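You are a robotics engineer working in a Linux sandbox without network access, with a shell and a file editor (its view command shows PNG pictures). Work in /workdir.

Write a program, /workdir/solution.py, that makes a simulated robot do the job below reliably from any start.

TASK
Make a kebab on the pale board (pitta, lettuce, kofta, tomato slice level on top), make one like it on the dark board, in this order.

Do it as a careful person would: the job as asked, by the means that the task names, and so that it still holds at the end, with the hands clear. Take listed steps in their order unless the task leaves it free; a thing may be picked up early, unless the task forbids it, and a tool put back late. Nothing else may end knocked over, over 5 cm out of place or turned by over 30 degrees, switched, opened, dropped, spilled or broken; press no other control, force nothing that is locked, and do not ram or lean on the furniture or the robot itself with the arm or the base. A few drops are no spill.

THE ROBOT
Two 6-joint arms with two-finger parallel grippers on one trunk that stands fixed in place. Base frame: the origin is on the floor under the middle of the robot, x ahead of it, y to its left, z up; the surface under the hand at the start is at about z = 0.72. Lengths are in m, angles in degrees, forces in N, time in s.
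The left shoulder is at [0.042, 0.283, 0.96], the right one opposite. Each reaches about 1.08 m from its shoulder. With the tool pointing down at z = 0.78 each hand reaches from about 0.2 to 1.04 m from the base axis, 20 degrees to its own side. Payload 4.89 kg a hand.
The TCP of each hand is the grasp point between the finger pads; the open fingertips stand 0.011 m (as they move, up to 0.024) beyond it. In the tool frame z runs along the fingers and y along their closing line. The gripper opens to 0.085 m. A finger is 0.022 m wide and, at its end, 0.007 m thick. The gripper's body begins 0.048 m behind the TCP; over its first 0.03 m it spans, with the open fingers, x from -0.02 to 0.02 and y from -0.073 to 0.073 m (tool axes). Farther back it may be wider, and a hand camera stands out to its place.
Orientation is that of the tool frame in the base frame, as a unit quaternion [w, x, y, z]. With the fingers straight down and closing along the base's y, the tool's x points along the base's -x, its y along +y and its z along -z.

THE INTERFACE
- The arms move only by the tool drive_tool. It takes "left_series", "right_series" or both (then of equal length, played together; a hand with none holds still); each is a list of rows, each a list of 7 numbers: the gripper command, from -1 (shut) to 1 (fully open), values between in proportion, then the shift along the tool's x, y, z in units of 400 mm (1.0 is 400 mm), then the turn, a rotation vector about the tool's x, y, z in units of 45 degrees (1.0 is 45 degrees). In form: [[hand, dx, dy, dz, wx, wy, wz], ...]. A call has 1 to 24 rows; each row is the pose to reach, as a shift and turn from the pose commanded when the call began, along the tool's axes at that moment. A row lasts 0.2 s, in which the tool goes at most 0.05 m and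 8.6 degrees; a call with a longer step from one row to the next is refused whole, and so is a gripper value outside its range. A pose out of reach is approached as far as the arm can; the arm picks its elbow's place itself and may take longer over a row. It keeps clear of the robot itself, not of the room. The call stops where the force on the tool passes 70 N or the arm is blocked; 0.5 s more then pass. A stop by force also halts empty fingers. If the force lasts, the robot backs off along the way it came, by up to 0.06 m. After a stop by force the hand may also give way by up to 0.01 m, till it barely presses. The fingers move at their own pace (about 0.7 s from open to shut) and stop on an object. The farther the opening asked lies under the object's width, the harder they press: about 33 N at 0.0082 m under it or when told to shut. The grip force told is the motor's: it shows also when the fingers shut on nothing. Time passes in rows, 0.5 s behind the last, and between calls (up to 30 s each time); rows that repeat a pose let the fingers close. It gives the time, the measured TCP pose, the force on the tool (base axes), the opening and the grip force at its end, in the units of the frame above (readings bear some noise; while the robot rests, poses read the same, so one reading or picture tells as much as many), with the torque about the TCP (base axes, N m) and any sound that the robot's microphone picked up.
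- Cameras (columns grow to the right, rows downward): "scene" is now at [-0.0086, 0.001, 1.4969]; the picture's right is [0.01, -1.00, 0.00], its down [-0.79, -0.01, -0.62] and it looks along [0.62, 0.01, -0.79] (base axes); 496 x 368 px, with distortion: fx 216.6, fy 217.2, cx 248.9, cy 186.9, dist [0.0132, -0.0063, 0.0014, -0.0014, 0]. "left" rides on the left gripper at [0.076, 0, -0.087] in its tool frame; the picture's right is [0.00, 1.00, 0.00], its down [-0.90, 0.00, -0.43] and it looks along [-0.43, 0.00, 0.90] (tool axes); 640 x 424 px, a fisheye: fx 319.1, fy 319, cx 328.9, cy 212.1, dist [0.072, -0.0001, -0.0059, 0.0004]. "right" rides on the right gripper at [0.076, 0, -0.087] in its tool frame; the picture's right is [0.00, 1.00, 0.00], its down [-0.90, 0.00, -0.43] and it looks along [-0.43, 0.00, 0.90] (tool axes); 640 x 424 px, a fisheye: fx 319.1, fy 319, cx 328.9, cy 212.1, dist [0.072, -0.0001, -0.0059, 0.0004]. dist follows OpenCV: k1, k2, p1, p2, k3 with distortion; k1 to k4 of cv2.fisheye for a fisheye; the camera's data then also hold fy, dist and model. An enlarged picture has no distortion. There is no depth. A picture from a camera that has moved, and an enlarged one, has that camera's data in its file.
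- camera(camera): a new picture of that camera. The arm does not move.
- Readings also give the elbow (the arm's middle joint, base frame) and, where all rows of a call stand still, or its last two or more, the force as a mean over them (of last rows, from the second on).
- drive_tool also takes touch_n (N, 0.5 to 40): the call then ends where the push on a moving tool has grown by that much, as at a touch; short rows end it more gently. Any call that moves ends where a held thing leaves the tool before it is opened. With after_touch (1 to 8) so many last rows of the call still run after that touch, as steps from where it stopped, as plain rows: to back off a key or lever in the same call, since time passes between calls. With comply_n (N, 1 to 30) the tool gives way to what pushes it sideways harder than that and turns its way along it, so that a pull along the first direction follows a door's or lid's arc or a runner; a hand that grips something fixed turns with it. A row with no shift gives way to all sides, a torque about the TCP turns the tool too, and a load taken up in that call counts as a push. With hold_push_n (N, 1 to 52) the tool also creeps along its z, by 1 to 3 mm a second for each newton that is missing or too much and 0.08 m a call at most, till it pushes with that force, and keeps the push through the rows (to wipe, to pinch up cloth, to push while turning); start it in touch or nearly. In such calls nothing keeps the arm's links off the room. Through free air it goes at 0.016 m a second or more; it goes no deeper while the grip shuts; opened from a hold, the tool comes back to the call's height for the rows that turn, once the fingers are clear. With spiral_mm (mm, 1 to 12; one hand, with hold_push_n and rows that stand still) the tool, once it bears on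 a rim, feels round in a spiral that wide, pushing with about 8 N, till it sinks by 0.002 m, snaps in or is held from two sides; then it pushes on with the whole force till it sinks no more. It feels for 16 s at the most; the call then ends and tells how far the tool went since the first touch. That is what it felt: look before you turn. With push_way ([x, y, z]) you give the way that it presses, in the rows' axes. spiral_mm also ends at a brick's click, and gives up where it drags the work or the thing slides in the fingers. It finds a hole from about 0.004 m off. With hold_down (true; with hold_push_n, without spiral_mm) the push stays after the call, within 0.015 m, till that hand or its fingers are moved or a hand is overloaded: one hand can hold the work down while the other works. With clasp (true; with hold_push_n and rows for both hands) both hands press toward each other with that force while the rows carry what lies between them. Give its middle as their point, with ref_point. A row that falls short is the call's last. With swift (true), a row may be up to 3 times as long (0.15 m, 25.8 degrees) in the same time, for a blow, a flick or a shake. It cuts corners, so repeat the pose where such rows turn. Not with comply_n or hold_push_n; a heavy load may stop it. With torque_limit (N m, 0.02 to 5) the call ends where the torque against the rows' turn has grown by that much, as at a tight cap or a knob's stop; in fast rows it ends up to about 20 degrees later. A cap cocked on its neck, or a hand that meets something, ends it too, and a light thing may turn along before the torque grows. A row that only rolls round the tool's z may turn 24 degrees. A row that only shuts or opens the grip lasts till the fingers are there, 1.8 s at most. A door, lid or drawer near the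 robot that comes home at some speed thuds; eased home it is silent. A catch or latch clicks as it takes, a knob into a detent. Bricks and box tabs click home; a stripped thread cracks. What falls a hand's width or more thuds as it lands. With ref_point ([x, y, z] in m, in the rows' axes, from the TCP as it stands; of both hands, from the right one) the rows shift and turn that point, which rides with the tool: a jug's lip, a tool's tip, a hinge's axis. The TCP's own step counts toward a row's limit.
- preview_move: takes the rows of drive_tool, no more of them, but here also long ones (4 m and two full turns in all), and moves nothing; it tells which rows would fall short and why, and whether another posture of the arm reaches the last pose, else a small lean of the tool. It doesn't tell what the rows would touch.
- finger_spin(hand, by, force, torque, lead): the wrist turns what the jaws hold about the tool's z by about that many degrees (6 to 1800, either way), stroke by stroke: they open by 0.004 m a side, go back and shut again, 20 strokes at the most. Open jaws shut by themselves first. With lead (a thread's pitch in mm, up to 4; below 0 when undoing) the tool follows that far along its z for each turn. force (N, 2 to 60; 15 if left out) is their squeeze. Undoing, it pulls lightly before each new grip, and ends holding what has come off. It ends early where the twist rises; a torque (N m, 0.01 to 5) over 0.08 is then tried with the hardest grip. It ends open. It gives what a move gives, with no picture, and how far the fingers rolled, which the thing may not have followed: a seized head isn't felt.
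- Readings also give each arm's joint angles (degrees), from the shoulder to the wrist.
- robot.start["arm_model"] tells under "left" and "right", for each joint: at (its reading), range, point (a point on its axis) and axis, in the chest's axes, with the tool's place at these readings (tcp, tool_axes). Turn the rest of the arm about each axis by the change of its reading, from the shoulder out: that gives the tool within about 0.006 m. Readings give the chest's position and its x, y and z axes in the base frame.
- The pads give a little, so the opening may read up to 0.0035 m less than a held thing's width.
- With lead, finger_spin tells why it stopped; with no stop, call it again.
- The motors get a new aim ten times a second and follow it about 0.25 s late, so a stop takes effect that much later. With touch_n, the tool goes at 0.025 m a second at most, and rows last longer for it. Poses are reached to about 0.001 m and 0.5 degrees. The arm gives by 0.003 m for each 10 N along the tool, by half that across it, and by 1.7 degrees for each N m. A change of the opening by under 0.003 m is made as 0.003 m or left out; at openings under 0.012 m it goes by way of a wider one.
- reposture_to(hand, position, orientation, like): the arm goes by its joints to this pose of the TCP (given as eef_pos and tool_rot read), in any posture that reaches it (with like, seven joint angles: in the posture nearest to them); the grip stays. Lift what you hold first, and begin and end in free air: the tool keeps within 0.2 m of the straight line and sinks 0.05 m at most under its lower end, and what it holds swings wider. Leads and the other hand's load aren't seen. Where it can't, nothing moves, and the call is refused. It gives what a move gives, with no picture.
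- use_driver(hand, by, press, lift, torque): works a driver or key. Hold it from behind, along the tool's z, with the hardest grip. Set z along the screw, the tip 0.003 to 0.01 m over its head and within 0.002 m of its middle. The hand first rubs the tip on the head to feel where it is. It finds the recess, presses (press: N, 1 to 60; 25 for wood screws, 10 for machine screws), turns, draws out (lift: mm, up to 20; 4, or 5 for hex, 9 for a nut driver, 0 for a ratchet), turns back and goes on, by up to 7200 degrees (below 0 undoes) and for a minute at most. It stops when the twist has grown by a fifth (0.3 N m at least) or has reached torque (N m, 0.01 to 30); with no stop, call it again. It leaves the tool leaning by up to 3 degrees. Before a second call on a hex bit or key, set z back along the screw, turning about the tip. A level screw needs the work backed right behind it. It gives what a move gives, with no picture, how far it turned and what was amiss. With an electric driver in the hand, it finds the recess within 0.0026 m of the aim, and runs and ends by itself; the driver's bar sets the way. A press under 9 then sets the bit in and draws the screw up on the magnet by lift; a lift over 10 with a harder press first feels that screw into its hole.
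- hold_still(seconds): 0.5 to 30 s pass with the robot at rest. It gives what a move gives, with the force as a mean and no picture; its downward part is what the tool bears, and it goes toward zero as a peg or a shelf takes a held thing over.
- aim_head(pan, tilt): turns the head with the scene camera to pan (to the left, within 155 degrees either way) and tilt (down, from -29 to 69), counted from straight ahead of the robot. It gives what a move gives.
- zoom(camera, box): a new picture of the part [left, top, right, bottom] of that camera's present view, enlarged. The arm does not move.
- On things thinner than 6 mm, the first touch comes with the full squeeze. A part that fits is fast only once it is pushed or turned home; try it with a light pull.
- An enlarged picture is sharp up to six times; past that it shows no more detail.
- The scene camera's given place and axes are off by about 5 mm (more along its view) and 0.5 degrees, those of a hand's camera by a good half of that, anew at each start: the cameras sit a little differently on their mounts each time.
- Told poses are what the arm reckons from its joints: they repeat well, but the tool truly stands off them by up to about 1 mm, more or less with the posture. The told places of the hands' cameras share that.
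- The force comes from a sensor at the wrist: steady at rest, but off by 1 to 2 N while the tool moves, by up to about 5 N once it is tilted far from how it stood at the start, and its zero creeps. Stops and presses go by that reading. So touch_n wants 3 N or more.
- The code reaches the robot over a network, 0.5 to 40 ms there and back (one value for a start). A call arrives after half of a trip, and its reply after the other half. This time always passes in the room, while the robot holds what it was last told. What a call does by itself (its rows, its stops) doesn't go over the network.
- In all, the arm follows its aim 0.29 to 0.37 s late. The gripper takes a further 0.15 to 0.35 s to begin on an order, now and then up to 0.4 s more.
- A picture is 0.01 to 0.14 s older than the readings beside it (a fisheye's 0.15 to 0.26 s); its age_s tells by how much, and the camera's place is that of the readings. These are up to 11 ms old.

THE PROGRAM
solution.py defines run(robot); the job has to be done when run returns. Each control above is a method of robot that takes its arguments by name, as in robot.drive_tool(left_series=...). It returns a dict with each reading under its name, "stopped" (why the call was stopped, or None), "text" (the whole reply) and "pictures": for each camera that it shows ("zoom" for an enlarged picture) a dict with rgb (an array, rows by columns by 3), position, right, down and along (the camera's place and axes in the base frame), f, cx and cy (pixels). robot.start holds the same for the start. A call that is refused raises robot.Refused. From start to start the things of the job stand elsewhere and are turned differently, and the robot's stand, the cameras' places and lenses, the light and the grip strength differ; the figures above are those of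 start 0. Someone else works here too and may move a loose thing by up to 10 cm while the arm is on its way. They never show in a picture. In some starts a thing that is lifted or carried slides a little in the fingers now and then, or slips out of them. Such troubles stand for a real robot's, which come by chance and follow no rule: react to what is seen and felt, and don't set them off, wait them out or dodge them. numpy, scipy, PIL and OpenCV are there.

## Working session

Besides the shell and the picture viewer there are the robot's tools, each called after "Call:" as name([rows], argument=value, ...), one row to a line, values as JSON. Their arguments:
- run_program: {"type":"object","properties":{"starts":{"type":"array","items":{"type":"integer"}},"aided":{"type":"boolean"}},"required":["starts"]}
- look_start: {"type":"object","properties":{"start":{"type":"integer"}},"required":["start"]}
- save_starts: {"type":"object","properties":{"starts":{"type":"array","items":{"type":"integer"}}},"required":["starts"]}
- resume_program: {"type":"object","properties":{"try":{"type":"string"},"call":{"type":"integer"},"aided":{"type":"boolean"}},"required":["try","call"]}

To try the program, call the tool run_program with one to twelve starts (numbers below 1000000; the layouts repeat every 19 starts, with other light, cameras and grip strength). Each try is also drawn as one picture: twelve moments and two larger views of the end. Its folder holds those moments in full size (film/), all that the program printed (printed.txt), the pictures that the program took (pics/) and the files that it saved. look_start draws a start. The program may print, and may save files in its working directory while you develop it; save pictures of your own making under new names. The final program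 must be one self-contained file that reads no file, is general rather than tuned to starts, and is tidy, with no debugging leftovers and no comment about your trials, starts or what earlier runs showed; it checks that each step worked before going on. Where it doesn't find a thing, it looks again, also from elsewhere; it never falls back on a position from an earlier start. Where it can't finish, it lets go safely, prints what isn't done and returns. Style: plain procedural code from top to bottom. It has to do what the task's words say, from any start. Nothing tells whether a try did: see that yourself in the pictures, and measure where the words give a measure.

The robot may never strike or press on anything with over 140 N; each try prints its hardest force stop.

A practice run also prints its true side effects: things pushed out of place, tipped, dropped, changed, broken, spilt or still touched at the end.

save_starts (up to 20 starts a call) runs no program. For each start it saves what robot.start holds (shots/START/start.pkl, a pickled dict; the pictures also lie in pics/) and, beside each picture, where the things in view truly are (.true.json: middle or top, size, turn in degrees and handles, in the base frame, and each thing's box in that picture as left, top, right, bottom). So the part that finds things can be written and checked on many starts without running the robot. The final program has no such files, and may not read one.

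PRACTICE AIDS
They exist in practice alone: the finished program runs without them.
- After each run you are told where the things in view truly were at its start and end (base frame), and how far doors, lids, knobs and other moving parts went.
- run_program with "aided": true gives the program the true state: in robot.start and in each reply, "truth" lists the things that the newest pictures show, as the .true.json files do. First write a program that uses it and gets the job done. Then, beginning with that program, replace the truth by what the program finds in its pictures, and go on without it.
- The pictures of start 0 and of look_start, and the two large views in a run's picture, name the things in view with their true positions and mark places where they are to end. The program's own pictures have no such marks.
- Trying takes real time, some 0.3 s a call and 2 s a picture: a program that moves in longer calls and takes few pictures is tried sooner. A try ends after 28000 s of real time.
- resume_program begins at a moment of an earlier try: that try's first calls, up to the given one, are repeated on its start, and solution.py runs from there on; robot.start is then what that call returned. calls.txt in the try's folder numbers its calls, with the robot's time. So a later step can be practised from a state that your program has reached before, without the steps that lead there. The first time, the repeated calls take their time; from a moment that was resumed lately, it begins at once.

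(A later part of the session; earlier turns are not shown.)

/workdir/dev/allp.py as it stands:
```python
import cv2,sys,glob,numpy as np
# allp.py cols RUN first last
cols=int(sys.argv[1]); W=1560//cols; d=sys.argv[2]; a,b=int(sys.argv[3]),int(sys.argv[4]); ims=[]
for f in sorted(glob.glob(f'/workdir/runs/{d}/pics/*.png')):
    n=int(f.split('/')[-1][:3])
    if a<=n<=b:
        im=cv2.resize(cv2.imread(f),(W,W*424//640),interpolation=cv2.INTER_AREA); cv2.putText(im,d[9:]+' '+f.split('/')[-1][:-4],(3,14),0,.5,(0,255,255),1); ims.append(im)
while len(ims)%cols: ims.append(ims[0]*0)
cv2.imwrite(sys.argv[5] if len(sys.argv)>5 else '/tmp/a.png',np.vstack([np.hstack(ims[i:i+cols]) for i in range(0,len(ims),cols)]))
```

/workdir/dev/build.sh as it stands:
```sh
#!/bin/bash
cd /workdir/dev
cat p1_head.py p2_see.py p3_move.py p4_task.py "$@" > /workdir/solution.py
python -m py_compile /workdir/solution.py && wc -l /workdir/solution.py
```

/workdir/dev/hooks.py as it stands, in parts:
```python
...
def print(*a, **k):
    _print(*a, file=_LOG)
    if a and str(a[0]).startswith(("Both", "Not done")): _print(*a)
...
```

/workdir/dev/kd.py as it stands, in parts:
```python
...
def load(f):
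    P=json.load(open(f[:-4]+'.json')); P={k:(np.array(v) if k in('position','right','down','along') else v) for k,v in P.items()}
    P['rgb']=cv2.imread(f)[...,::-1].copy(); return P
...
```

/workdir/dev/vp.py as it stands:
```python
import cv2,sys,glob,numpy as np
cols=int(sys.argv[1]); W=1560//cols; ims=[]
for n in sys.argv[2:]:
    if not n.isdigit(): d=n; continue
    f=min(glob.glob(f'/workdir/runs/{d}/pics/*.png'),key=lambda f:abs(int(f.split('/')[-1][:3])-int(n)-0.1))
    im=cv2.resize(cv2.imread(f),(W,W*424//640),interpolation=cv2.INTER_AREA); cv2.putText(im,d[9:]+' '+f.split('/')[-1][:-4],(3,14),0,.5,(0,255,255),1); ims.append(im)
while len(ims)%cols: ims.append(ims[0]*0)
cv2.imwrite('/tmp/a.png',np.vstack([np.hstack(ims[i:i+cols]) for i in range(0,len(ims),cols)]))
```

```bash
cd /workdir/dev; ./build.sh hooks.py; ls ../runs/104_start140/pics | tr '\n' ' '; python allp.py 4 104_start140 30 52
```

```text
1212 /workdir/solution.py
000_left.json 000_left.png 000_right.json 000_right.png 000_scene.json 000_scene.png 004_scene.json 004_scene.png 005_zoom.json 005_zoom.png 007_left.json 007_left.png 009_left.json 009_left.png 027_left.json 027_left.png 065_left.json 065_left.png 068_left.json 068_left.png 072_right.json 072_right.png 074_right.json 074_right.png 081_right.json 081_right.png 084_right.json 084_right.png 086_right.json 086_right.png 093_right.json 093_right.png 096_right.json 096_right.png 098_right.json 098_right.png 100_right.json 100_right.png 107_right.json 107_right.png 114_right.json 114_right.png 117_right.json 117_right.png 119_right.json 119_right.png 126_right.json 126_right.png 129_right.json 129_right.png 132_right.json 132_right.png 134_right.json 134_right.png 141_right.json 141_right.png 143_right.json 143_right.png 150_right.json 150_right.png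 152_right.json 152_right.png 154_right.json 154_right.png 161_right.json 161_right.png 163_right.json 163_right.png 165_right.json 165_right.png 172_right.json 172_right.png 174_right.json 174_right.png 176_right.json 176_right.png 183_right.json 183_right.png 185_right.json 185_right.png 187_right.json 187_right.png 194_right.json 194_right.png 196_right.json 196_right.png 198_right.json 198_right.png 204_right.json 204_right.png 207_right.json 207_right.png 209_right.json 209_right.png 215_right.json 215_right.png 217_right.json 217_right.png 219_right.json 219_right.png 226_right.json 226_right.png 228_right.json 228_right.png 230_right.json 230_right.png 237_right.json 237_right.png 239_right.json 239_right.png 241_right.json 241_right.png 247_right.json 247_right.png 250_right.json 250_right.png Traceback (most recent call last):
  File "/workdir/dev/allp.py", line 9, in <module>
    cv2.imwrite(sys.argv[5] if len(sys.argv)>5 else '/tmp/a.png',np.vstack([np.hstack(ims[i:i+cols]) for i in range(0,len(ims),cols)]))
                                                                 ~~~~~~~~~^^^^^^^^^^^^^^^^^^^^^^^^^^^^^^^^^^^^^^^^^^^^^^^^^^^^^^^^^^^^
    return _nx.concatenate(arrs, 0, dtype=dtype, casting=casting)
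           ~~~~~~~~~~~~~~~^^^^^^^^^^^^^^^^^^^^^^^^^^^^^^^^^^^^^^^
ValueError: need at least one array to concatenate
```

Call:
run_program(starts=[140], aided=true)

```text
start 140: the program ran to its end; ended at 627 s after 438 calls; force stops 0; side effects: none; picture: runs/111_start140/film.png
truly, at the start (base frame, m): warm pitta middle [0.573, 0.475, 0.751]; warm pitta middle [0.762, 0.42, 0.751]; cos lettuce leaf middle [0.714, -0.296, 0.732], turned -92.0 degrees; cos lettuce leaf middle [0.813, -0.299, 0.732], turned -92.0 degrees; lamb kofta middle [0.56, -0.294, 0.734]; lamb kofta middle [0.632, -0.299, 0.733]; tomato slice middle [0.779, 0.096, 0.729]; tomato slice middle [0.792, 0.021, 0.729]; pale board middle [0.475, 0.214, 0.729], turned -125.0 degrees; dark board middle [0.517, -0.028, 0.729], turned 169.0 degrees; white fillings tray middle [0.691, -0.297, 0.726], turned -92.0 degrees; white tomato dish middle [0.786, 0.059, 0.724], turned -80.0 degrees; slatted trivet middle [0.762, 0.421, 0.734], turned -61.0 degrees; slatted trivet middle [0.573, 0.474, 0.734], turned -90.0 degrees
truly, at the end (base frame, m): warm pitta middle [0.475, 0.215, 0.741]; warm pitta middle [0.512, -0.028, 0.741]; cos lettuce leaf middle [0.462, 0.202, 0.75], turned -132.0 degrees; cos lettuce leaf middle [0.642, -0.164, 0.729], turned 175.0 degrees; lamb kofta middle [0.456, 0.195, 0.756]; lamb kofta middle [0.633, -0.31, 0.733]; tomato slice middle [0.779, 0.096, 0.729]; tomato slice middle [0.454, 0.194, 0.77]; pale board middle [0.475, 0.214, 0.729], turned -125.0 degrees; dark board middle [0.516, -0.028, 0.729], turned 169.0 degrees; slatted trivet middle [0.573, 0.474, 0.734], turned -90.0 degrees; slatted trivet middle [0.762, 0.421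, 0.734], turned -62.0 degrees
Not done: the kebab on the dark board lacks its lettuce and all that comes after it.
```

View /tmp/a.png

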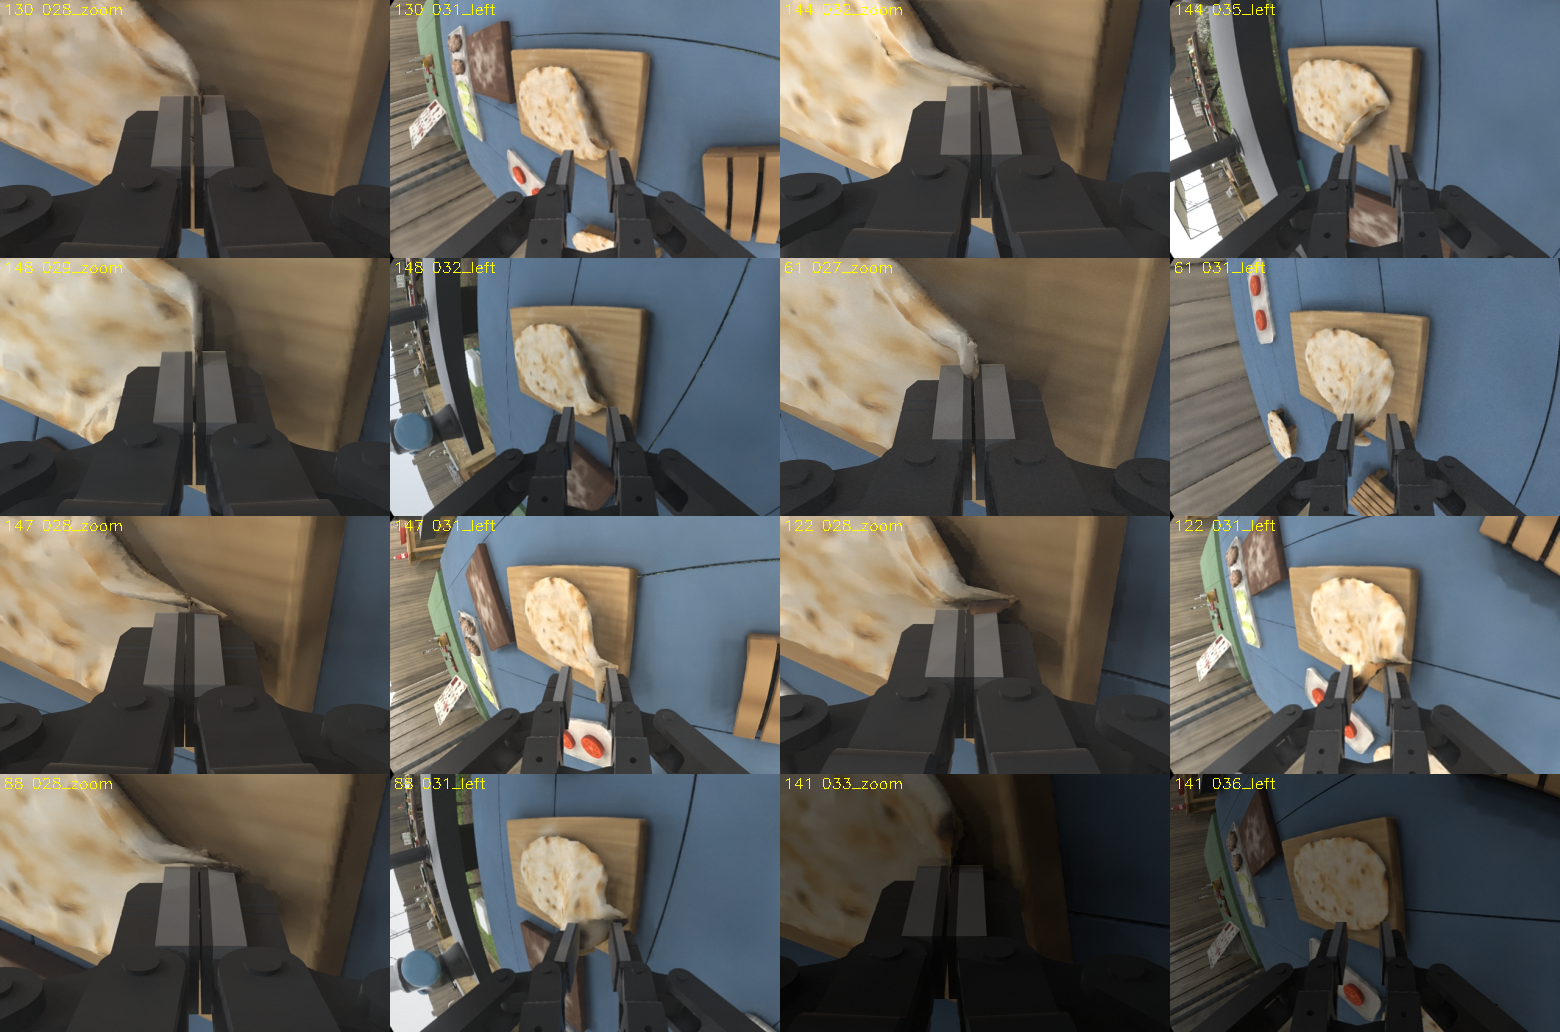

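```bash
cd /workdir; grep -n "add_layer" runs/111_start140/log.txt; tail -2 runs/111_start140/log.txt; awk '/add_layer/{n++} n>=5' runs/111_start140/log.txt | cut -c1-230 | head -150
```

```text
105: add_layer: True
261: add_layer: True
323: add_layer: True
360: add_layer: True
462: add_layer: True
772: add_layer: False
Not done: the kebab on the dark board lacks its lettuce and all that comes after it.
real 1798319363.0409951 943.0972590446472 robot 627.3
 add_layer: True
  #251 t=391.4 l rows 13 p [0.4477, 0.5601, 1.0106] F [-0.1, -0.2, 0.2] w 0.0853 gf 0.1   
 choose_hand: right
  #252 t=394.6 r rows 12 p [0.8214, -0.2732, 0.8328] F [-0.6, 0.4, 0.9] w 0.0853 gf 0.1   
  #253 t=None camera {'camera': 'right'}
 spot: lettuce [ 0.814 -0.299] yaw 89 z 0.7240 fit 0.84 | err [ 1. -0.] true z 0.732 yaw -92.0
 inspect: lettuce [ 0.814 -0.299] yaw 89 z 0.7240 fit 0.84 | err [ 1. -0.] true z 0.732 yaw -92.0
 lies_right: False
 choose_grip: {'cost': 0.804, 'along': -0.006, 'turn': 0, 'width': 0.078, 'across': 0.0, 'opening': 0.085}
  #254 t=396.3 r rows 3 p [0.8136, -0.3051, 0.7726] F [0.7, -0.7, 0.3] w 0.0853 gf 0.1   
  #255 t=None camera {'camera': 'right'}
 spot: lettuce [ 0.812 -0.301] yaw 90 z 0.7240 fit 0.82 | err [-1. -2.] true z 0.732 yaw -92.0
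  #256 t=397.4 r rows 1 p [0.8115, -0.3075, 0.7547] F [-0.1, -0.3, 1.3] w 0.0853 gf 0.1   
  #257 t=399.4 r rows 11 p [0.8116, -0.3074, 0.7428] F [-1.3, -0.5, 2.0] w 0.0853 gf 0.4 {'touch_n': 3} STOP stopped in row 7 (right hand): the force on the tool changed by as much as was asked; the commanded pose now l 
  #258 t=402.0 r rows 5 p [0.7974, -0.3069, 0.7435] F [-0.1, 0.9, 0.6] w 0.0853 gf 0.1 {'touch_n': 6}  
      TRUTH t=402.0 cos lettuce leaf [0.803, -0.298, 0.732] yaw -92.0 tilt 0 top None
  #259 t=402.9 r rows 1 p [0.7962, -0.3067, 0.7687] F [-1.0, -0.1, 0.4] w 0.0853 gf 0.0   
 pick_filling: None
 choose_hand: right
  #260 t=404.2 r rows 3 p [0.8138, -0.2687, 0.8347] F [-0.6, -0.8, 1.1] w 0.0853 gf 0.1   
  #261 t=None camera {'camera': 'right'}
 spot: lettuce [ 0.804 -0.295] yaw 88 z 0.7240 fit 0.84 | err [1. 3.] true z 0.732 yaw -92.0
 inspect: lettuce [ 0.804 -0.295] yaw 88 z 0.7240 fit 0.84 | err [1. 3.] true z 0.732 yaw -92.0
 lies_right: False
 choose_grip: {'cost': 0.808, 'along': -0.006, 'turn': 0, 'width': 0.078, 'across': 0.0, 'opening': 0.085}
  #262 t=405.7 r rows 3 p [0.8034, -0.3006, 0.7754] F [-0.6, -0.3, 0.2] w 0.0853 gf 0.1   
  #263 t=None camera {'camera': 'right'}
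 spot: lettuce [ 0.803 -0.299] yaw 89 z 0.7240 fit 0.82 | err [ 0. -1.] true z 0.732 yaw -92.0
  #264 t=406.8 r rows 1 p [0.8019, -0.3041, 0.7568] F [-0.4, -0.4, 0.6] w 0.0853 gf 0.1   
  #265 t=409.4 r rows 11 p [0.802, -0.3043, 0.7349] F [-1.4, 0.0, 0.8] w 0.0853 gf 0.1 {'touch_n': 3} STOP stopped in row 10 (right hand): the force on the tool changed by as much as was asked; the commanded pose now  
  #266 t=410.3 r rows 1 p [0.803, -0.3051, 0.74] F [0.3, 0.6, 0.7] w 0.0853 gf 0.0   
  #267 t=412.3 r rows 1 p [0.803, -0.305, 0.7402] F [-0.2, 0.6, 0.5] w 0.076 gf 2.5   
 squeeze: True
 pick_filling: lettuce [ 0.803 -0.299] yaw 89 z 0.7239 fit 0.82 | err [-2. -2.] true z 0.732 yaw -92.0
  #268 t=415.7 r rows 16 p [0.5857, -0.1883, 0.8353] F [-1.0, -0.3, 0.7] w 0.0748 gf 0.1  STOP stopped in row 14 (right hand): the held thing left the tool; the commanded pose is now the measured one 
      TRUTH t=415.7 cos lettuce leaf [0.631, -0.211, 0.741] yaw -155.0 tilt 9 top None
  #269 t=None camera {'camera': 'right'}
 approach_stack: False
 choose_hand: right
  #270 t=417.4 r rows 1 p [0.6151, -0.1823, 0.8345] F [-0.7, 0.2, 1.0] w 0.0853 gf 0.0   
  #271 t=None camera {'camera': 'right'}
 spot: lettuce [ 0.6337 -0.2144] yaw 24 z 0.7240 fit 0.67 | err [ 2.7 -3.4] true z 0.741 yaw -155.0
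  #272 t=418.7 r rows 2 p [0.6612, -0.2023, 0.835] F [-0.5, -0.7, 0.3] w 0.0853 gf 0.1   
  #273 t=None camera {'camera': 'right'}
 spot: lettuce [ 0.6327 -0.2124] yaw 25 z 0.7240 fit 0.74 | err [ 1.7 -1.4] true z 0.741 yaw -155.0
 inspect: lettuce [ 0.6327 -0.2124] yaw 25 z 0.7240 fit 0.74 | err [ 1.7 -1.4] true z 0.741 yaw -155.0
 lies_right: False
 choose_grip: {'cost': 0.976, 'along': -0.006, 'turn': 0, 'width': 0.078, 'across': 0.0, 'opening': 0.085}
  #274 t=420.2 r rows 3 p [0.6272, -0.2145, 0.7755] F [0.0, 0.4, 0.7] w 0.0853 gf 0.1   
  #275 t=None camera {'camera': 'right'}
 spot: lettuce [ 0.6307 -0.2114] yaw 26 z 0.7240 fit 0.70 | err [-0.3 -0.4] true z 0.741 yaw -155.0
  #276 t=421.3 r rows 1 p [0.6253, -0.2141, 0.7569] F [0.0, -0.4, 0.3] w 0.0853 gf 0.1   
  #277 t=422.8 r rows 11 p [0.6257, -0.2138, 0.7499] F [0.0, 0.1, 1.2] w 0.0853 gf 0.1 {'touch_n': 3} STOP stopped in row 5 (right hand): the force on the tool changed by as much as was asked; the commanded pose now l 
  #278 t=423.8 r rows 1 p [0.6255, -0.2141, 0.7752] F [-0.7, -0.4, 0.4] w 0.0853 gf 0.0   
  #279 t=425.4 r rows 1 p [0.6322, -0.2128, 0.7986] F [-0.3, -0.2, 0.6] w 0.0148 gf 0.0   
  #280 t=429.0 r rows 20 p [0.632, -0.2128, 0.7596] F [-0.9, -0.1, 1.6] w 0.0148 gf 0.1 {'touch_n': 3} STOP stopped in row 16 (right hand): the force on the tool changed by as much as was asked; the commanded pose now  
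      TRUTH t=429.0 lamb kofta [0.633, -0.31, 0.733] yaw None tilt None top 0.743 corners [[0.642, -0.244, 0.729], [0.621, -0.252, 0.732], [0.613, -0.365, 0.729], [0.649, -0.365, 0.73]]
 free_way: [-0.5    0.866]
  #281 t=431.8 r rows 10 p [0.6137, -0.1798, 0.7598] F [-0.3, -0.1, 1.7] w 0.0148 gf 0.4 {'touch_n': 6}  
      TRUTH t=431.8 cos lettuce leaf [0.621, -0.189, 0.738] yaw -155.0 tilt 18 top None
  #282 t=432.7 r rows 1 p [0.6131, -0.1799, 0.7846] F [-0.8, 0.4, 0.8] w 0.0148 gf 0.0   
      TRUTH t=432.7 cos lettuce leaf [0.621, -0.183, 0.736] yaw -160.0 tilt 17 top None
 pick_filling: None
 choose_hand: right
  #283 t=434.9 r rows 4 p [0.6606, -0.1999, 0.8348] F [-0.9, 0.3, 0.2] w 0.0853 gf 0.1   
  #284 t=None camera {'camera': 'right'}
 spot: lettuce [ 0.6177 -0.1854] yaw 17 z 0.7240 fit 0.74 | err [-3.3 -2.4] true z 0.736 yaw -160.0
 inspect: lettuce [ 0.6177 -0.1854] yaw 17 z 0.7240 fit 0.74 | err [-3.3 -2.4] true z 0.736 yaw -160.0
 lies_right: False
 choose_grip: {'cost': 0.249, 'along': -0.006, 'turn': 0, 'width': 0.078, 'across': 0.0, 'opening': 0.085}
  #285 t=436.6 r rows 4 p [0.612, -0.1869, 0.7754] F [-0.5, 0.1, 1.5] w 0.0853 gf 0.1   
  #286 t=None camera {'camera': 'right'}
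 spot: lettuce [ 0.6177 -0.1864] yaw 17 z 0.7240 fit 0.74 | err [-3.3 -3.4] true z 0.736 yaw -160.0
  #287 t=437.7 r rows 1 p [0.6121, -0.188, 0.7571] F [-0.5, 0.5, 0.4] w 0.0853 gf 0.0   
  #288 t=440.3 r rows 11 p [0.6123, -0.1881, 0.7347] F [-0.6, 0.5, 0.6] w 0.0853 gf 0.1 {'touch_n': 3} STOP stopped in row 10 (right hand): the force on the tool changed by as much as was asked; the commanded pose now  
  #289 t=441.2 r rows 1 p [0.6122, -0.188, 0.7396] F [-0.6, -0.1, 0.1] w 0.0853 gf 0.1   
  #290 t=442.4 r rows 1 p [0.6122, -0.1879, 0.7397] F [-0.1, -0.2, 0.2] w 0.0743 gf 0.1   
  #291 t=443.7 r rows 1 p [0.6122, -0.1879, 0.7397] F [-0.4, -0.8, -0.1] w 0.0853 gf 0.1   
  #292 t=445.0 r rows 1 p [0.6122, -0.1879, 0.7398] F [-0.1, -0.4, 0.1] w 0.0724 gf 0.4   
  #293 t=446.5 r rows 1 p [0.6122, -0.1879, 0.7398] F [-0.3, -0.4, 0.0] w 0.0853 gf 0.1   
      TRUTH t=446.5 cos lettuce leaf [0.623, -0.175, 0.732] yaw -179.0 tilt 18 top None
  #294 t=447.8 r rows 1 p [0.6122, -0.1878, 0.7399] F [-0.2, -0.2, 0.6] w 0.0715 gf 0.0   
  #295 t=449.1 r rows 1 p [0.6122, -0.1878, 0.7399] F [0.0, -0.6, 0.0] w 0.0853 gf 0.1   
  #296 t=450.4 r rows 1 p [0.6121, -0.1879, 0.7405] F [-0.4, -0.6, 1.0] w 0.0696 gf 0.8   
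  #297 t=451.8 r rows 1 p [0.6119, -0.1879, 0.74] F [-0.5, 0.1, 0.0] w 0.0853 gf 0.0   
  #298 t=453.1 r rows 1 p [0.6121, -0.1881, 0.7408] F [0.3, -0.7, 2.8] w 0.068 gf 1.3   
  #299 t=454.4 r rows 1 p [0.6123, -0.1882, 0.7399] F [-0.2, 0.5, 0.5] w 0.0848 gf 0.0   
      TRUTH t=454.4 cos lettuce leaf [0.621, -0.167, 0.729] yaw -179.0 tilt 11 top None
 squeeze: False
 pick_filling: None
 choose_hand: right
  #300 t=455.9 r rows 4 p [0.6462, -0.1768, 0.8343] F [-0.8, -0.1, -0.2] w 0.0848 gf 0.1   
  #301 t=None camera {'camera': 'right'}
 spot: lettuce [ 0.6217 -0.1694] yaw 1 z 0.7240 fit 0.76 | err [ 0.7 -2.4] true z 0.729 yaw -179.0
 inspect: lettuce [ 0.6217 -0.1694] yaw 1 z 0.7240 fit 0.76 | err [ 0.7 -2.4] true z 0.729 yaw -179.0
 lies_right: False
 choose_grip: {'cost': 1.047, 'along': -0.006, 'turn': 0, 'width': 0.078, 'across': 0.0, 'opening': 0.085}
  #302 t=457.8 r rows 5 p [0.6162, -0.1695, 0.7751] F [-0.7, -0.6, 0.6] w 0.0848 gf 0.1   
  #303 t=None camera {'camera': 'right'}
 spot: lettuce [ 0.6187 -0.1694] yaw -1 z 0.7240 fit 0.78 | err [-2.3 -2.4] true z 0.729 yaw -179.0
  #304 t=458.9 r rows 1 p [0.6129, -0.1691, 0.7576] F [-0.3, 0.5, 0.5] w 0.0848 gf 0.2   
  #305 t=461.5 r rows 11 p [0.6127, -0.1691, 0.735] F [0.5, 0.5, 1.9] w 0.0853 gf 0.4 {'touch_n': 3} STOP stopped in row 10 (right hand): the force on the tool changed by as much as was asked; the commanded pose now  
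  #306 t=462.4 r rows 1 p [0.6128, -0.1693, 0.74] F [-0.2, 0.4, 0.2] w 0.0848 gf 0.0   
  #307 t=463.8 r rows 1 p [0.6128, -0.1693, 0.74] F [-0.3, 0.4, 0.4] w 0.0748 gf 0.1   
  #308 t=464.9 r rows 1 p [0.6128, -0.1693, 0.74] F [-0.2, 0.3, 0.3] w 0.0848 gf 0.0   
  #309 t=466.2 r rows 1 p [0.6128, -0.1693, 0.7401] F [-0.1, 0.8, 0.2] w 0.0728 gf 0.0   
      TRUTH t=466.2 cos lettuce leaf [0.623, -0.17, 0.731] yaw -177.0 tilt 18 top None
  #310 t=467.5 r rows 1 p [0.6128, -0.1693, 0.7401] F [-0.3, 0.4, 0.2] w 0.0848 gf 0.1   
  #311 t=468.8 r rows 1 p [0.6129, -0.1693, 0.7403] F [-0.5, 0.3, 0.5] w 0.0713 gf 0.2   
  #312 t=470.3 r rows 1 p [0.6129, -0.1693, 0.7403] F [-0.1, 0.3, 0.2] w 0.0853 gf 0.0   
  #313 t=471.6 r rows 1 p [0.6128, -0.1694, 0.7408] F [0.0, -0.5, 1.1] w 0.0696 gf 0.1   
  #314 t=472.9 r rows 1 p [0.6128, -0.1694, 0.7408] F [-0.3, 0.3, 0.2] w 0.0853 gf 0.1   
  #315 t=474.4 r rows 1 p [0.6129, -0.1693, 0.7412] F [-0.2, 0.5, 3.1] w 0.0676 gf 1.2   
      TRUTH t=474.4 cos lettuce leaf [0.627, -0.17, 0.734] yaw -176.0 tilt 25 top None
  #316 t=475.8 r rows 1 p [0.6129, -0.1693, 0.7402] F [0.5, -0.1, -0.1] w 0.0853 gf 0.1   
      TRUTH t=475.8 cos lettuce leaf [0.627, -0.168, 0.729] yaw -179.0 tilt 11 top None
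 squeeze: False
 pick_filling: None
 choose_hand: right
  #317 t=477.3 r rows 4 p [0.6518, -0.1694, 0.8347] F [-0.3, -0.4, 0.2] w 0.0853 gf 0.0   
  #318 t=None camera {'camera': 'right'}
 spot: lettuce [ 0.6267 -0.1694] yaw 1 z 0.7240 fit 0.81 | err [-0.3 -1.4] true z 0.729 yaw -179.0
 inspect: lettuce [ 0.6267 -0.1694] yaw 1 z 0.7240 fit 0.81 | err [-0.3 -1.4] true z 0.729 yaw -179.0
 lies_right: False
 choose_grip: {'cost': 0.406, 'along': -0.006, 'turn': 0, 'width': 0.078, 'across': 0.0, 'opening': 0.085}
  #319 t=478.8 r rows 3 p [0.621, -0.1698, 0.775] F [-0.6, 0.2, 0.1] w 0.0853 gf 0.2   
  #320 t=None camera {'camera': 'right'}
 spot: lettuce [ 0.6237 -0.1694] yaw -1 z 0.7240 fit 0.77 | err [-3.3 -1.4] true z 0.729 yaw -179.0
  #321 t=479.8 r rows 1 p [0.6179, -0.1693, 0.7573] F [-0.1, 0.0, 0.2] w 0.0853 gf 0.0   
  #322 t=482.4 r rows 11 p [0.6183, -0.1693, 0.7349] F [-0.7, 0.3, 1.4] w 0.0853 gf 0.0 {'touch_n': 3} STOP stopped in row 10 (right hand): the force on the tool changed by as much as was asked; the commanded pose now  
  #323 t=483.4 r rows 1 p [0.6169, -0.1695, 0.7401] F [-0.6, 0.4, 0.7] w 0.0853 gf 0.0   
  #324 t=484.7 r rows 1 p [0.6169, -0.1695, 0.7401] F [-0.9, 0.2, 0.9] w 0.0743 gf 0.0   
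  #325 t=485.8 r rows 1 p [0.6169, -0.1695, 0.7401] F [-0.4, 0.1, 0.5] w 0.0853 gf 0.1   
  #326 t=487.1 r rows 1 p [0.6169, -0.1695, 0.7401] F [-0.6, 0.5, 0.6] w 0.0724 gf 0.1   
  #327 t=488.4 r rows 1 p [0.6169, -0.1695, 0.7401] F [-0.7, 0.2, 0.5] w 0.0853 gf 0.1   
  #328 t=489.7 r rows 1 p [0.6169, -0.1695, 0.7402] F [-0.4, 0.5, 0.5] w 0.0715 gf 0.1   
  #329 t=491.2 r rows 1 p [0.6169, -0.1695, 0.7402] F [-0.9, 0.3, 0.6] w 0.0853 gf 0.1   
  #330 t=492.5 r rows 1 p [0.6169, -0.1696, 0.7405] F [0.1, -0.4, 1.3] w 0.0696 gf 0.4   
      TRUTH t=492.5 cos lettuce leaf [0.632, -0.17, 0.733] yaw -175.0 tilt 22 top None
  #331 t=493.9 r rows 1 p [0.6169, -0.1696, 0.7405] F [-0.2, 0.2, 0.4] w 0.0853 gf 0.0   
      TRUTH t=493.9 cos lettuce leaf [0.631, -0.168, 0.729] yaw -178.0 tilt 11 top None
  #332 t=495.2 r rows 1 p [0.6169, -0.1697, 0.7411] F [0.1, 0.2, 1.5] w 0.0676 gf 1.3   
  #333 t=496.5 r rows 1 p [0.6168, -0.1698, 0.74] F [-0.7, 0.7, 0.0] w 0.0853 gf 0.0   
 squeeze: False
 pick_filling: None
 choose_hand: right
  #334 t=498.0 r rows 4 p [0.6556, -0.169, 0.8347] F [-0.6, 0.0, 0.7] w 0.0853 gf 0.1   
  #335 t=None camera {'camera': 'right'}
 spot: lettuce [ 0.6337 -0.1694] yaw 0 z 0.7240 fit 0.81 | err [ 0.7 -1.4] true z 0.729 yaw -180.0
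 inspect: lettuce [ 0.6337 -0.1694] yaw 0 z 0.7240 fit 0.81 | err [ 0.7 -1.4] true z 0.729 yaw -180.0
```

```bash
cd /workdir; awk '/add_layer/{n++} n>=5' runs/111_start140/log.txt | cut -c1-200 | sed -n '150,320p' | grep -v "spot:\|lies_right\|choose_hand\|camera" | cut -c1-150; cd dev; python vp.py 3 111_start140 272 285 302 319 336 400
```

```text
 inspect: lettuce [ 0.6337 -0.1694] yaw 0 z 0.7240 fit 0.81 | err [ 0.7 -1.4] true z 0.729 yaw -180.0
 choose_grip: {'cost': 0.39, 'along': -0.006, 'turn': 0, 'width': 0.078, 'across': 0.0, 'opening': 0.085}
  #336 t=499.5 r rows 3 p [0.6273, -0.1699, 0.7755] F [-0.3, 0.0, 0.1] w 0.0853 gf 0.1   
  #338 t=500.6 r rows 1 p [0.6233, -0.1707, 0.757] F [-0.4, 0.2, 0.6] w 0.0853 gf 0.0   
  #339 t=503.3 r rows 11 p [0.6236, -0.1703, 0.7349] F [0.1, 0.1, 0.7] w 0.0853 gf 0.0 {'touch_n': 3} STOP stopped in row 11 (right hand): the force o
  #340 t=504.2 r rows 1 p [0.6235, -0.17, 0.7399] F [-0.6, 0.0, 0.4] w 0.0853 gf 0.1   
  #341 t=505.5 r rows 1 p [0.6235, -0.17, 0.74] F [-0.3, 0.4, 0.4] w 0.0743 gf 0.1   
  #342 t=506.8 r rows 1 p [0.6235, -0.1699, 0.74] F [-0.5, 0.1, 0.4] w 0.0853 gf 0.1   
  #343 t=508.1 r rows 1 p [0.6235, -0.1699, 0.74] F [-0.6, 0.0, 0.6] w 0.0724 gf 0.4   
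  #344 t=509.4 r rows 1 p [0.6235, -0.1699, 0.7401] F [-0.4, 0.0, 0.2] w 0.0853 gf 0.1   
      TRUTH t=509.4 cos lettuce leaf [0.635, -0.169, 0.73] yaw -178.0 tilt 12 top None
  #345 t=511.1 r rows 1 p [0.6235, -0.1699, 0.7401] F [-0.6, 0.7, 0.4] w 0.0713 gf 0.4   
  #346 t=512.5 r rows 1 p [0.6235, -0.1699, 0.7401] F [-0.3, 0.2, 0.4] w 0.0853 gf 0.0   
  #347 t=513.8 r rows 1 p [0.6235, -0.1699, 0.7404] F [-0.1, 0.2, 1.7] w 0.0696 gf 0.2   
      TRUTH t=513.8 cos lettuce leaf [0.638, -0.171, 0.733] yaw -175.0 tilt 23 top None
  #348 t=515.1 r rows 1 p [0.6235, -0.1699, 0.7404] F [-0.3, 0.2, 0.8] w 0.0853 gf 0.0   
  #349 t=516.6 r rows 1 p [0.6235, -0.1706, 0.7413] F [-0.7, -0.6, 3.4] w 0.0657 gf 1.2   
  #350 t=517.9 r rows 1 p [0.6234, -0.1697, 0.7404] F [-0.2, 0.4, 0.5] w 0.0853 gf 0.1   
      TRUTH t=517.9 cos lettuce leaf [0.64, -0.168, 0.729] yaw -179.0 tilt 10 top None
 squeeze: False
 pick_filling: None
  #351 t=519.4 r rows 4 p [0.6634, -0.1699, 0.8346] F [-0.5, -0.2, 0.2] w 0.0853 gf 0.0   
 inspect: lettuce [ 0.6407 -0.1694] yaw 0 z 0.7240 fit 0.81 | err [ 0.7 -1.4] true z 0.729 yaw -179.0
 choose_grip: {'cost': 0.903, 'along': -0.006, 'turn': 0, 'width': 0.078, 'across': 0.0, 'opening': 0.085}
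  #353 t=521.0 r rows 3 p [0.6341, -0.1697, 0.775] F [0.2, -0.1, 0.6] w 0.0853 gf 0.1   
  #355 t=522.1 r rows 1 p [0.6305, -0.1704, 0.7569] F [-0.1, 0.2, 0.8] w 0.0853 gf 0.1   
  #356 t=524.7 r rows 11 p [0.6302, -0.1701, 0.7351] F [0.5, 0.5, 1.6] w 0.0853 gf 0.1 {'touch_n': 3} STOP stopped in row 10 (right hand): the force o
  #357 t=525.6 r rows 1 p [0.6314, -0.17, 0.7403] F [-0.4, -0.4, 0.5] w 0.0853 gf 0.1   
  #358 t=526.9 r rows 1 p [0.6314, -0.17, 0.7404] F [-0.7, -0.1, 1.1] w 0.0743 gf 0.0   
  #359 t=528.2 r rows 1 p [0.6314, -0.17, 0.7404] F [-0.6, -0.4, 0.7] w 0.0853 gf 0.0   
  #360 t=529.7 r rows 1 p [0.6313, -0.17, 0.7404] F [-0.5, 0.2, 0.6] w 0.0724 gf 0.2   
  #361 t=531.0 r rows 1 p [0.6314, -0.17, 0.7404] F [-0.4, -0.3, 0.6] w 0.0853 gf 0.0   
  #362 t=532.4 r rows 1 p [0.6314, -0.17, 0.7405] F [-0.1, 0.0, 0.7] w 0.0687 gf 0.3   
      TRUTH t=532.4 cos lettuce leaf [0.643, -0.17, 0.734] yaw -175.0 tilt 24 top None
  #363 t=533.7 r rows 1 p [0.6314, -0.1699, 0.7405] F [-0.4, -0.2, 0.5] w 0.0848 gf 0.1   
  #364 t=535.4 r rows 1 p [0.6314, -0.17, 0.7407] F [-0.3, 0.2, 0.6] w 0.0692 gf 0.5   
  #365 t=536.7 r rows 1 p [0.6314, -0.1699, 0.7407] F [0.0, 0.1, 0.5] w 0.0853 gf 0.0   
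      TRUTH t=536.7 cos lettuce leaf [0.644, -0.168, 0.729] yaw 180.0 tilt 10 top None
  #366 t=538.0 r rows 1 p [0.6311, -0.1701, 0.7407] F [-0.1, 0.3, 1.6] w 0.0672 gf 0.5   
  #367 t=539.5 r rows 1 p [0.6311, -0.1701, 0.7407] F [0.1, -0.2, 0.8] w 0.0853 gf 0.1   
 squeeze: False
 pick_filling: None
  #368 t=541.0 r rows 4 p [0.6702, -0.1694, 0.8351] F [-0.2, 0.2, 0.1] w 0.0853 gf 0.1   
 inspect: lettuce [ 0.6467 -0.1674] yaw -1 z 0.7240 fit 0.81 | err [ 0.7 -1.4] true z 0.729 yaw 179.0
 choose_grip: {'cost': 0.433, 'along': -0.006, 'turn': 0, 'width': 0.078, 'across': 0.0, 'opening': 0.085}
  #370 t=542.5 r rows 3 p [0.6403, -0.1679, 0.7751] F [-0.2, -0.8, 1.0] w 0.0853 gf 0.0   
  #372 t=543.7 r rows 1 p [0.6366, -0.1685, 0.7574] F [0.0, -0.2, 0.7] w 0.0853 gf 0.1   
  #373 t=546.3 r rows 11 p [0.6366, -0.1686, 0.7347] F [-0.1, 0.6, 2.1] w 0.0853 gf 0.2 {'touch_n': 3} STOP stopped in row 11 (right hand): the force 
  #374 t=547.2 r rows 1 p [0.6365, -0.1685, 0.7395] F [-0.2, 0.2, -0.4] w 0.0853 gf 0.1   
  #375 t=548.6 r rows 1 p [0.6365, -0.1685, 0.7395] F [-0.4, 0.2, -0.7] w 0.0743 gf 0.1   
  #376 t=549.9 r rows 1 p [0.6365, -0.1685, 0.7395] F [0.0, 0.1, -0.7] w 0.0853 gf 0.0   
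  #377 t=551.2 r rows 1 p [0.6366, -0.1685, 0.74] F [0.3, 0.4, 0.5] w 0.0724 gf 0.0   
  #378 t=552.5 r rows 1 p [0.6366, -0.1685, 0.74] F [0.2, 0.2, 0.2] w 0.0853 gf 0.0   
  #379 t=553.8 r rows 1 p [0.6365, -0.1685, 0.74] F [-0.3, -0.4, 0.3] w 0.0713 gf 0.1   
  #380 t=555.1 r rows 1 p [0.6366, -0.1685, 0.74] F [-0.3, -0.4, 0.4] w 0.0853 gf 0.0   
  #381 t=556.4 r rows 1 p [0.6367, -0.1684, 0.7407] F [0.0, 0.2, 1.7] w 0.0696 gf 0.0   
      TRUTH t=556.4 cos lettuce leaf [0.647, -0.17, 0.733] yaw -179.0 tilt 23 top None
  #382 t=557.9 r rows 1 p [0.6367, -0.1684, 0.7407] F [-0.1, 0.0, 0.6] w 0.0853 gf 0.1   
  #383 t=559.5 r rows 1 p [0.6367, -0.1683, 0.7412] F [-0.5, 0.3, 3.2] w 0.0676 gf 0.3   
  #384 t=560.8 r rows 1 p [0.6367, -0.1683, 0.7402] F [-0.3, 0.6, 0.8] w 0.0853 gf 0.0   
      TRUTH t=560.8 cos lettuce leaf [0.648, -0.168, 0.729] yaw 177.0 tilt 11 top None
 squeeze: False
 pick_filling: None
  #385 t=562.3 r rows 4 p [0.6774, -0.1683, 0.8348] F [0.1, 0.7, 0.4] w 0.0853 gf 0.2   
 inspect: lettuce [ 0.6497 -0.1694] yaw -3 z 0.7240 fit 0.82 | err [ 1.7 -1.4] true z 0.729 yaw 177.0
 choose_grip: {'cost': 0.759, 'along': 0.02, 'turn': 0, 'width': 0.08, 'across': 0.0, 'opening': 0.085}
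  #387 t=563.5 r rows 2 p [0.6703, -0.17, 0.7755] F [0.1, 0.8, 1.0] w 0.0853 gf 0.1   
  #389 t=564.6 r rows 1 p [0.666, -0.1707, 0.7567] F [0.0, 0.7, 0.4] w 0.0853 gf 0.0   
  #390 t=567.2 r rows 11 p [0.6663, -0.1704, 0.7347] F [-0.4, 0.9, 1.3] w 0.0853 gf 0.1 {'touch_n': 3} STOP stopped in row 10 (right hand): the force 
  #391 t=568.1 r rows 1 p [0.6653, -0.1716, 0.7392] F [-0.2, -0.1, 0.6] w 0.0853 gf 0.1   
  #392 t=569.5 r rows 1 p [0.6653, -0.1716, 0.7395] F [-0.1, 0.3, 0.4] w 0.0764 gf 0.4   
  #393 t=570.8 r rows 1 p [0.6653, -0.1716, 0.7395] F [-0.4, 0.4, 0.3] w 0.0853 gf 0.0   
  #394 t=572.1 r rows 1 p [0.6654, -0.1716, 0.7395] F [-0.2, 0.2, 0.6] w 0.0743 gf 0.1   
  #395 t=573.2 r rows 1 p [0.6654, -0.1716, 0.7395] F [-0.3, 0.1, 0.6] w 0.0853 gf 0.1   
  #396 t=574.5 r rows 1 p [0.6654, -0.1716, 0.7396] F [-0.4, 0.1, 0.9] w 0.0732 gf 0.1   
  #397 t=576.2 r rows 1 p [0.6654, -0.1716, 0.7396] F [-0.1, 0.0, 0.5] w 0.0853 gf 0.0   
  #398 t=577.5 r rows 1 p [0.6654, -0.1717, 0.74] F [-0.2, 0.1, 1.2] w 0.0715 gf 0.6   
  #399 t=578.8 r rows 1 p [0.6654, -0.1717, 0.74] F [0.0, 0.1, 0.0] w 0.0853 gf 0.2   
  #400 t=580.1 r rows 1 p [0.6655, -0.1716, 0.7405] F [0.4, 0.3, 1.7] w 0.0696 gf 0.1   
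  #401 t=581.5 r rows 1 p [0.6655, -0.1716, 0.7395] F [-0.3, 0.0, 0.6] w 0.0853 gf 0.1   
 squeeze: False
 pick_filling: None
  #402 t=582.8 r rows 3 p [0.6791, -0.1718, 0.8356] F [-1.1, -0.8, 0.7] w 0.0853 gf 0.0   
 inspect: lettuce [ 0.6437 -0.1704] yaw -2 z 0.7240 fit 0.82 | err [ 0.7 -2.4] true z 0.729 yaw 178.0
 choose_grip: {'cost': 1.149, 'along': 0.02, 'turn': 0, 'width': 0.08, 'across': 0.0, 'opening': 0.085}
  #404 t=584.1 r rows 2 p [0.663, -0.1717, 0.7753] F [-0.1, -0.3, 0.6] w 0.0853 gf 0.1   
  #406 t=585.2 r rows 1 p [0.6601, -0.1721, 0.7573] F [-0.2, 0.6, 0.2] w 0.0853 gf 0.0   
  #407 t=587.8 r rows 11 p [0.66, -0.1722, 0.7352] F [0.4, 0.3, 1.4] w 0.0853 gf 0.1 {'touch_n': 3} STOP stopped in row 10 (right hand): the force on 
      TRUTH t=587.8 cos lettuce leaf [0.643, -0.166, 0.733] yaw 178.0 tilt 23 top None
  #408 t=588.7 r rows 1 p [0.661, -0.1712, 0.7397] F [0.0, 0.2, 0.6] w 0.0853 gf 0.1   
  #409 t=590.0 r rows 1 p [0.661, -0.1713, 0.7398] F [-0.2, 0.2, 0.5] w 0.0764 gf 0.2   
  #410 t=591.3 r rows 1 p [0.661, -0.1714, 0.7398] F [0.1, 0.2, 0.2] w 0.0853 gf 0.1   
  #411 t=592.6 r rows 1 p [0.661, -0.1714, 0.7398] F [0.0, 0.7, 0.8] w 0.0743 gf 0.3   
  #412 t=594.0 r rows 1 p [0.661, -0.1714, 0.7398] F [0.5, 0.7, 0.5] w 0.0853 gf 0.0   
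  #413 t=595.3 r rows 1 p [0.661, -0.1714, 0.7398] F [0.3, 0.9, 0.6] w 0.0732 gf 0.2   
  #414 t=596.6 r rows 1 p [0.661, -0.1713, 0.7398] F [0.2, 1.0, 0.4] w 0.0853 gf 0.1   
  #415 t=597.9 r rows 1 p [0.6611, -0.1714, 0.7401] F [-0.1, 0.6, 1.3] w 0.0715 gf 0.4   
  #416 t=599.2 r rows 1 p [0.6611, -0.1714, 0.7401] F [0.1, 0.6, 0.2] w 0.0853 gf 0.0   
  #417 t=600.5 r rows 1 p [0.6611, -0.1712, 0.7406] F [0.6, 1.2, 2.1] w 0.0696 gf 1.0   
  #418 t=601.8 r rows 1 p [0.6613, -0.1712, 0.7396] F [-0.4, 0.5, 0.4] w 0.0853 gf 0.1   
 squeeze: False
 pick_filling: None
  #419 t=603.1 r rows 3 p [0.6741, -0.1715, 0.8344] F [-0.4, 0.0, -0.3] w 0.0853 gf 0.2   
 inspect: lettuce [ 0.6407 -0.1694] yaw 356 z 0.7240 fit 0.82 | err [ 0.7 -1.4] true z 0.729 yaw 177.0
 choose_grip: {'cost': 1.185, 'along': -0.038, 'turn': 0, 'width': 0.063, 'across': 0.0, 'opening': 0.079}
  #421 t=604.8 r rows 4 p [0.6035, -0.1663, 0.7773] F [-0.1, 0.4, 0.2] w 0.0792 gf 0.0   
  #423 t=605.9 r rows 1 p [0.599, -0.1651, 0.7593] F [0.0, 0.3, 0.5] w 0.0792 gf 0.1   
  #424 t=607.9 r rows 11 p [0.5991, -0.1652, 0.7452] F [0.3, -0.6, 1.6] w 0.0797 gf 0.8 {'touch_n': 3} STOP stopped in row 7 (right hand): the force o
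  #425 t=608.8 r rows 1 p [0.5992, -0.1648, 0.7524] F [-0.4, 0.3, 0.1] w 0.0792 gf 0.1   
  #426 t=610.1 r rows 1 p [0.5992, -0.1648, 0.7524] F [-0.5, 0.4, -0.1] w 0.0592 gf 0.0   
  #427 t=611.6 r rows 1 p [0.5992, -0.1648, 0.7524] F [-0.4, 0.4, 0.0] w 0.0792 gf 0.0   
  #428 t=613.1 r rows 1 p [0.5992, -0.1648, 0.7524] F [-0.5, 0.2, 0.4] w 0.0573 gf 0.0   
  #429 t=614.5 r rows 1 p [0.5992, -0.1648, 0.7524] F [-0.5, 0.4, 0.1] w 0.0792 gf 0.1   
  #430 t=615.8 r rows 1 p [0.5992, -0.1648, 0.7524] F [-0.4, 0.6, 0.1] w 0.0552 gf 0.1   
  #431 t=617.1 r rows 1 p [0.5992, -0.1648, 0.7524] F [-0.3, 0.4, 0.1] w 0.0792 gf 0.0   
  #432 t=618.4 r rows 1 p [0.5992, -0.1648, 0.7524] F [-0.3, 0.2, 0.1] w 0.0545 gf 0.1   
  #433 t=619.9 r rows 1 p [0.5992, -0.1648, 0.7524] F [-0.6, 0.3, -0.1] w 0.0797 gf 0.0   
  #434 t=621.2 r rows 1 p [0.5992, -0.1648, 0.7525] F [-0.3, 0.6, 0.6] w 0.0524 gf 0.4   
      TRUTH t=621.2 cos lettuce leaf [0.642, -0.164, 0.729] yaw 175.0 tilt 8 top None
  #435 t=622.7 r rows 1 p [0.5992, -0.1648, 0.7525] F [-0.1, 0.7, -0.1] w 0.0797 gf 0.1   
 squeeze: False
 pick_filling: None
  #436 t=624.2 r rows 4 p [0.6708, -0.1709, 0.8348] F [-0.2, 0.0, -0.4] w 0.0853 gf 0.1   
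 inspect: lettuce [ 0.6407 -0.1654] yaw 355 z 0.7240 fit 0.82 | err [-1.3 -1.4] true z 0.729 yaw 175.0
 add_layer: False
  #438 t=627.3 r rows 11 p [0.451, -0.5583, 1.0139] F [0.0, 0.8, -0.1] w 0.0853 gf 0.0   
Not done: the kebab on the dark board lacks its lettuce and all that comes after it.
real 1798319363.0409951 943.0972590446472 robot 627.3
```

View /tmp/a.png

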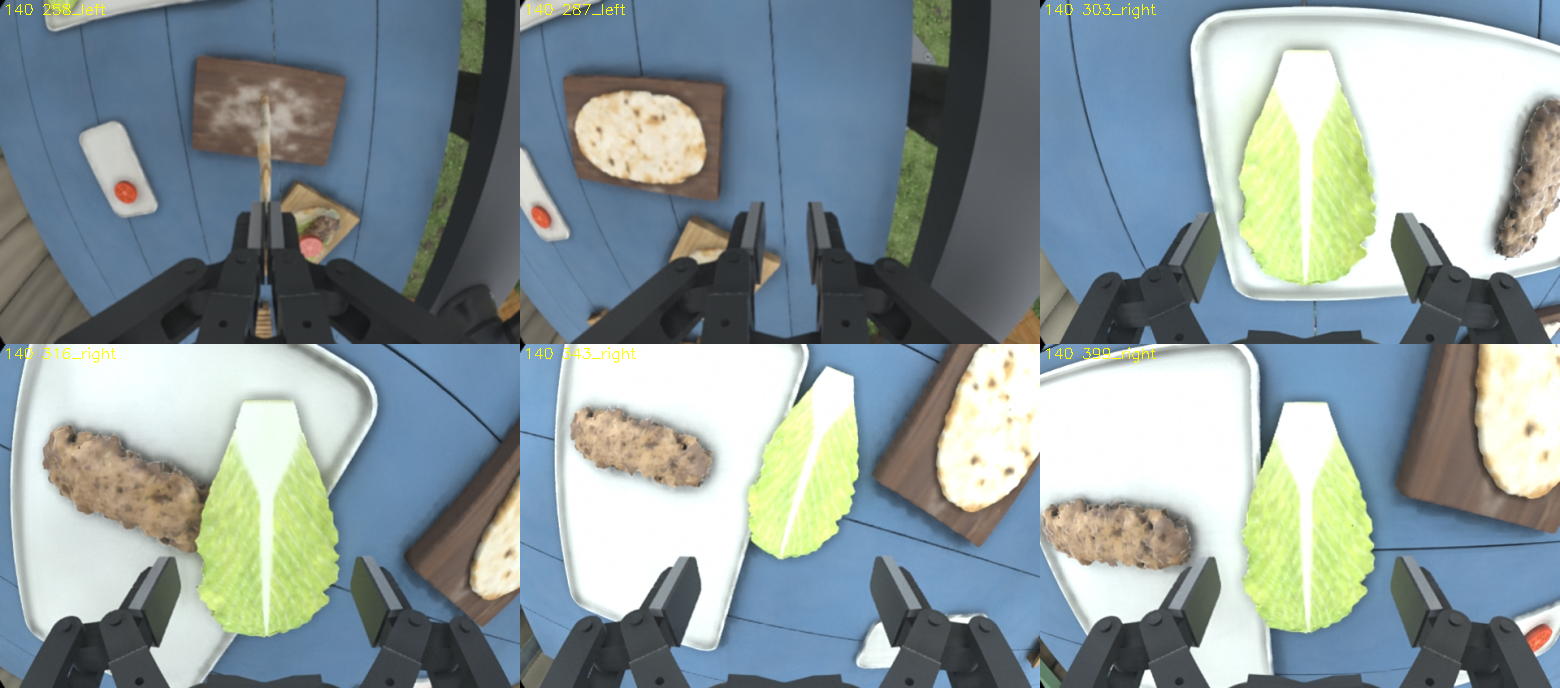

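```bash
cd /workdir/dev; python allp.py 4 104_start140 114 176; python - <<'E'
import json
for n in (126,129,132,134,141,143,150,152,154,161,163,165,172,174,176):
    j=json.load(open(f'/workdir/runs/104_start140/pics/{n}_right.json')); print(n,{k:j[k] for k in ('position','right')})
E
```

```text
126 {'position': [0.5465, 0.0998, 0.9295], 'right': [-0.8262, 0.5634, -0.0041]}
129 {'position': [0.4525, 0.1671, 0.921], 'right': [-0.8265, 0.5629, 0.0021]}
132 {'position': [0.5673, 0.1568, 0.9202], 'right': [-0.8644, 0.5028, 0.0001]}
134 {'position': [0.5581, 0.1235, 0.8702], 'right': [-0.8916, 0.4527, -0.0017]}
141 {'position': [0.5689, 0.1498, 0.9207], 'right': [-0.8906, 0.4547, -0.0003]}
143 {'position': [0.5484, 0.1282, 0.8689], 'right': [-0.8745, 0.4852, -0.0001]}
150 {'position': [0.5473, 0.1053, 0.9294], 'right': [-0.8428, 0.5383, 0.0003]}
152 {'position': [0.5635, 0.1305, 0.9215], 'right': [-0.843, 0.538, 0.0006]}
154 {'position': [0.5437, 0.1287, 0.8697], 'right': [-0.856, 0.5169, -0.0001]}
161 {'position': [0.5466, 0.1052, 0.9297], 'right': [-0.8376, 0.5463, 0.0037]}
163 {'position': [0.5629, 0.1309, 0.9204], 'right': [-0.837, 0.5473, 0.0036]}
165 {'position': [0.5424, 0.1298, 0.8695], 'right': [-0.8464, 0.5325, 0.0039]}
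172 {'position': [0.5423, 0.1124, 0.9293], 'right': [-0.8384, 0.5452, -0.0021]}
174 {'position': [0.5584, 0.1373, 0.9209], 'right': [-0.8377, 0.5462, -0.0019]}
176 {'position': [0.5403, 0.1307, 0.8689], 'right': [-0.8376, 0.5464, -0.0017]}
```

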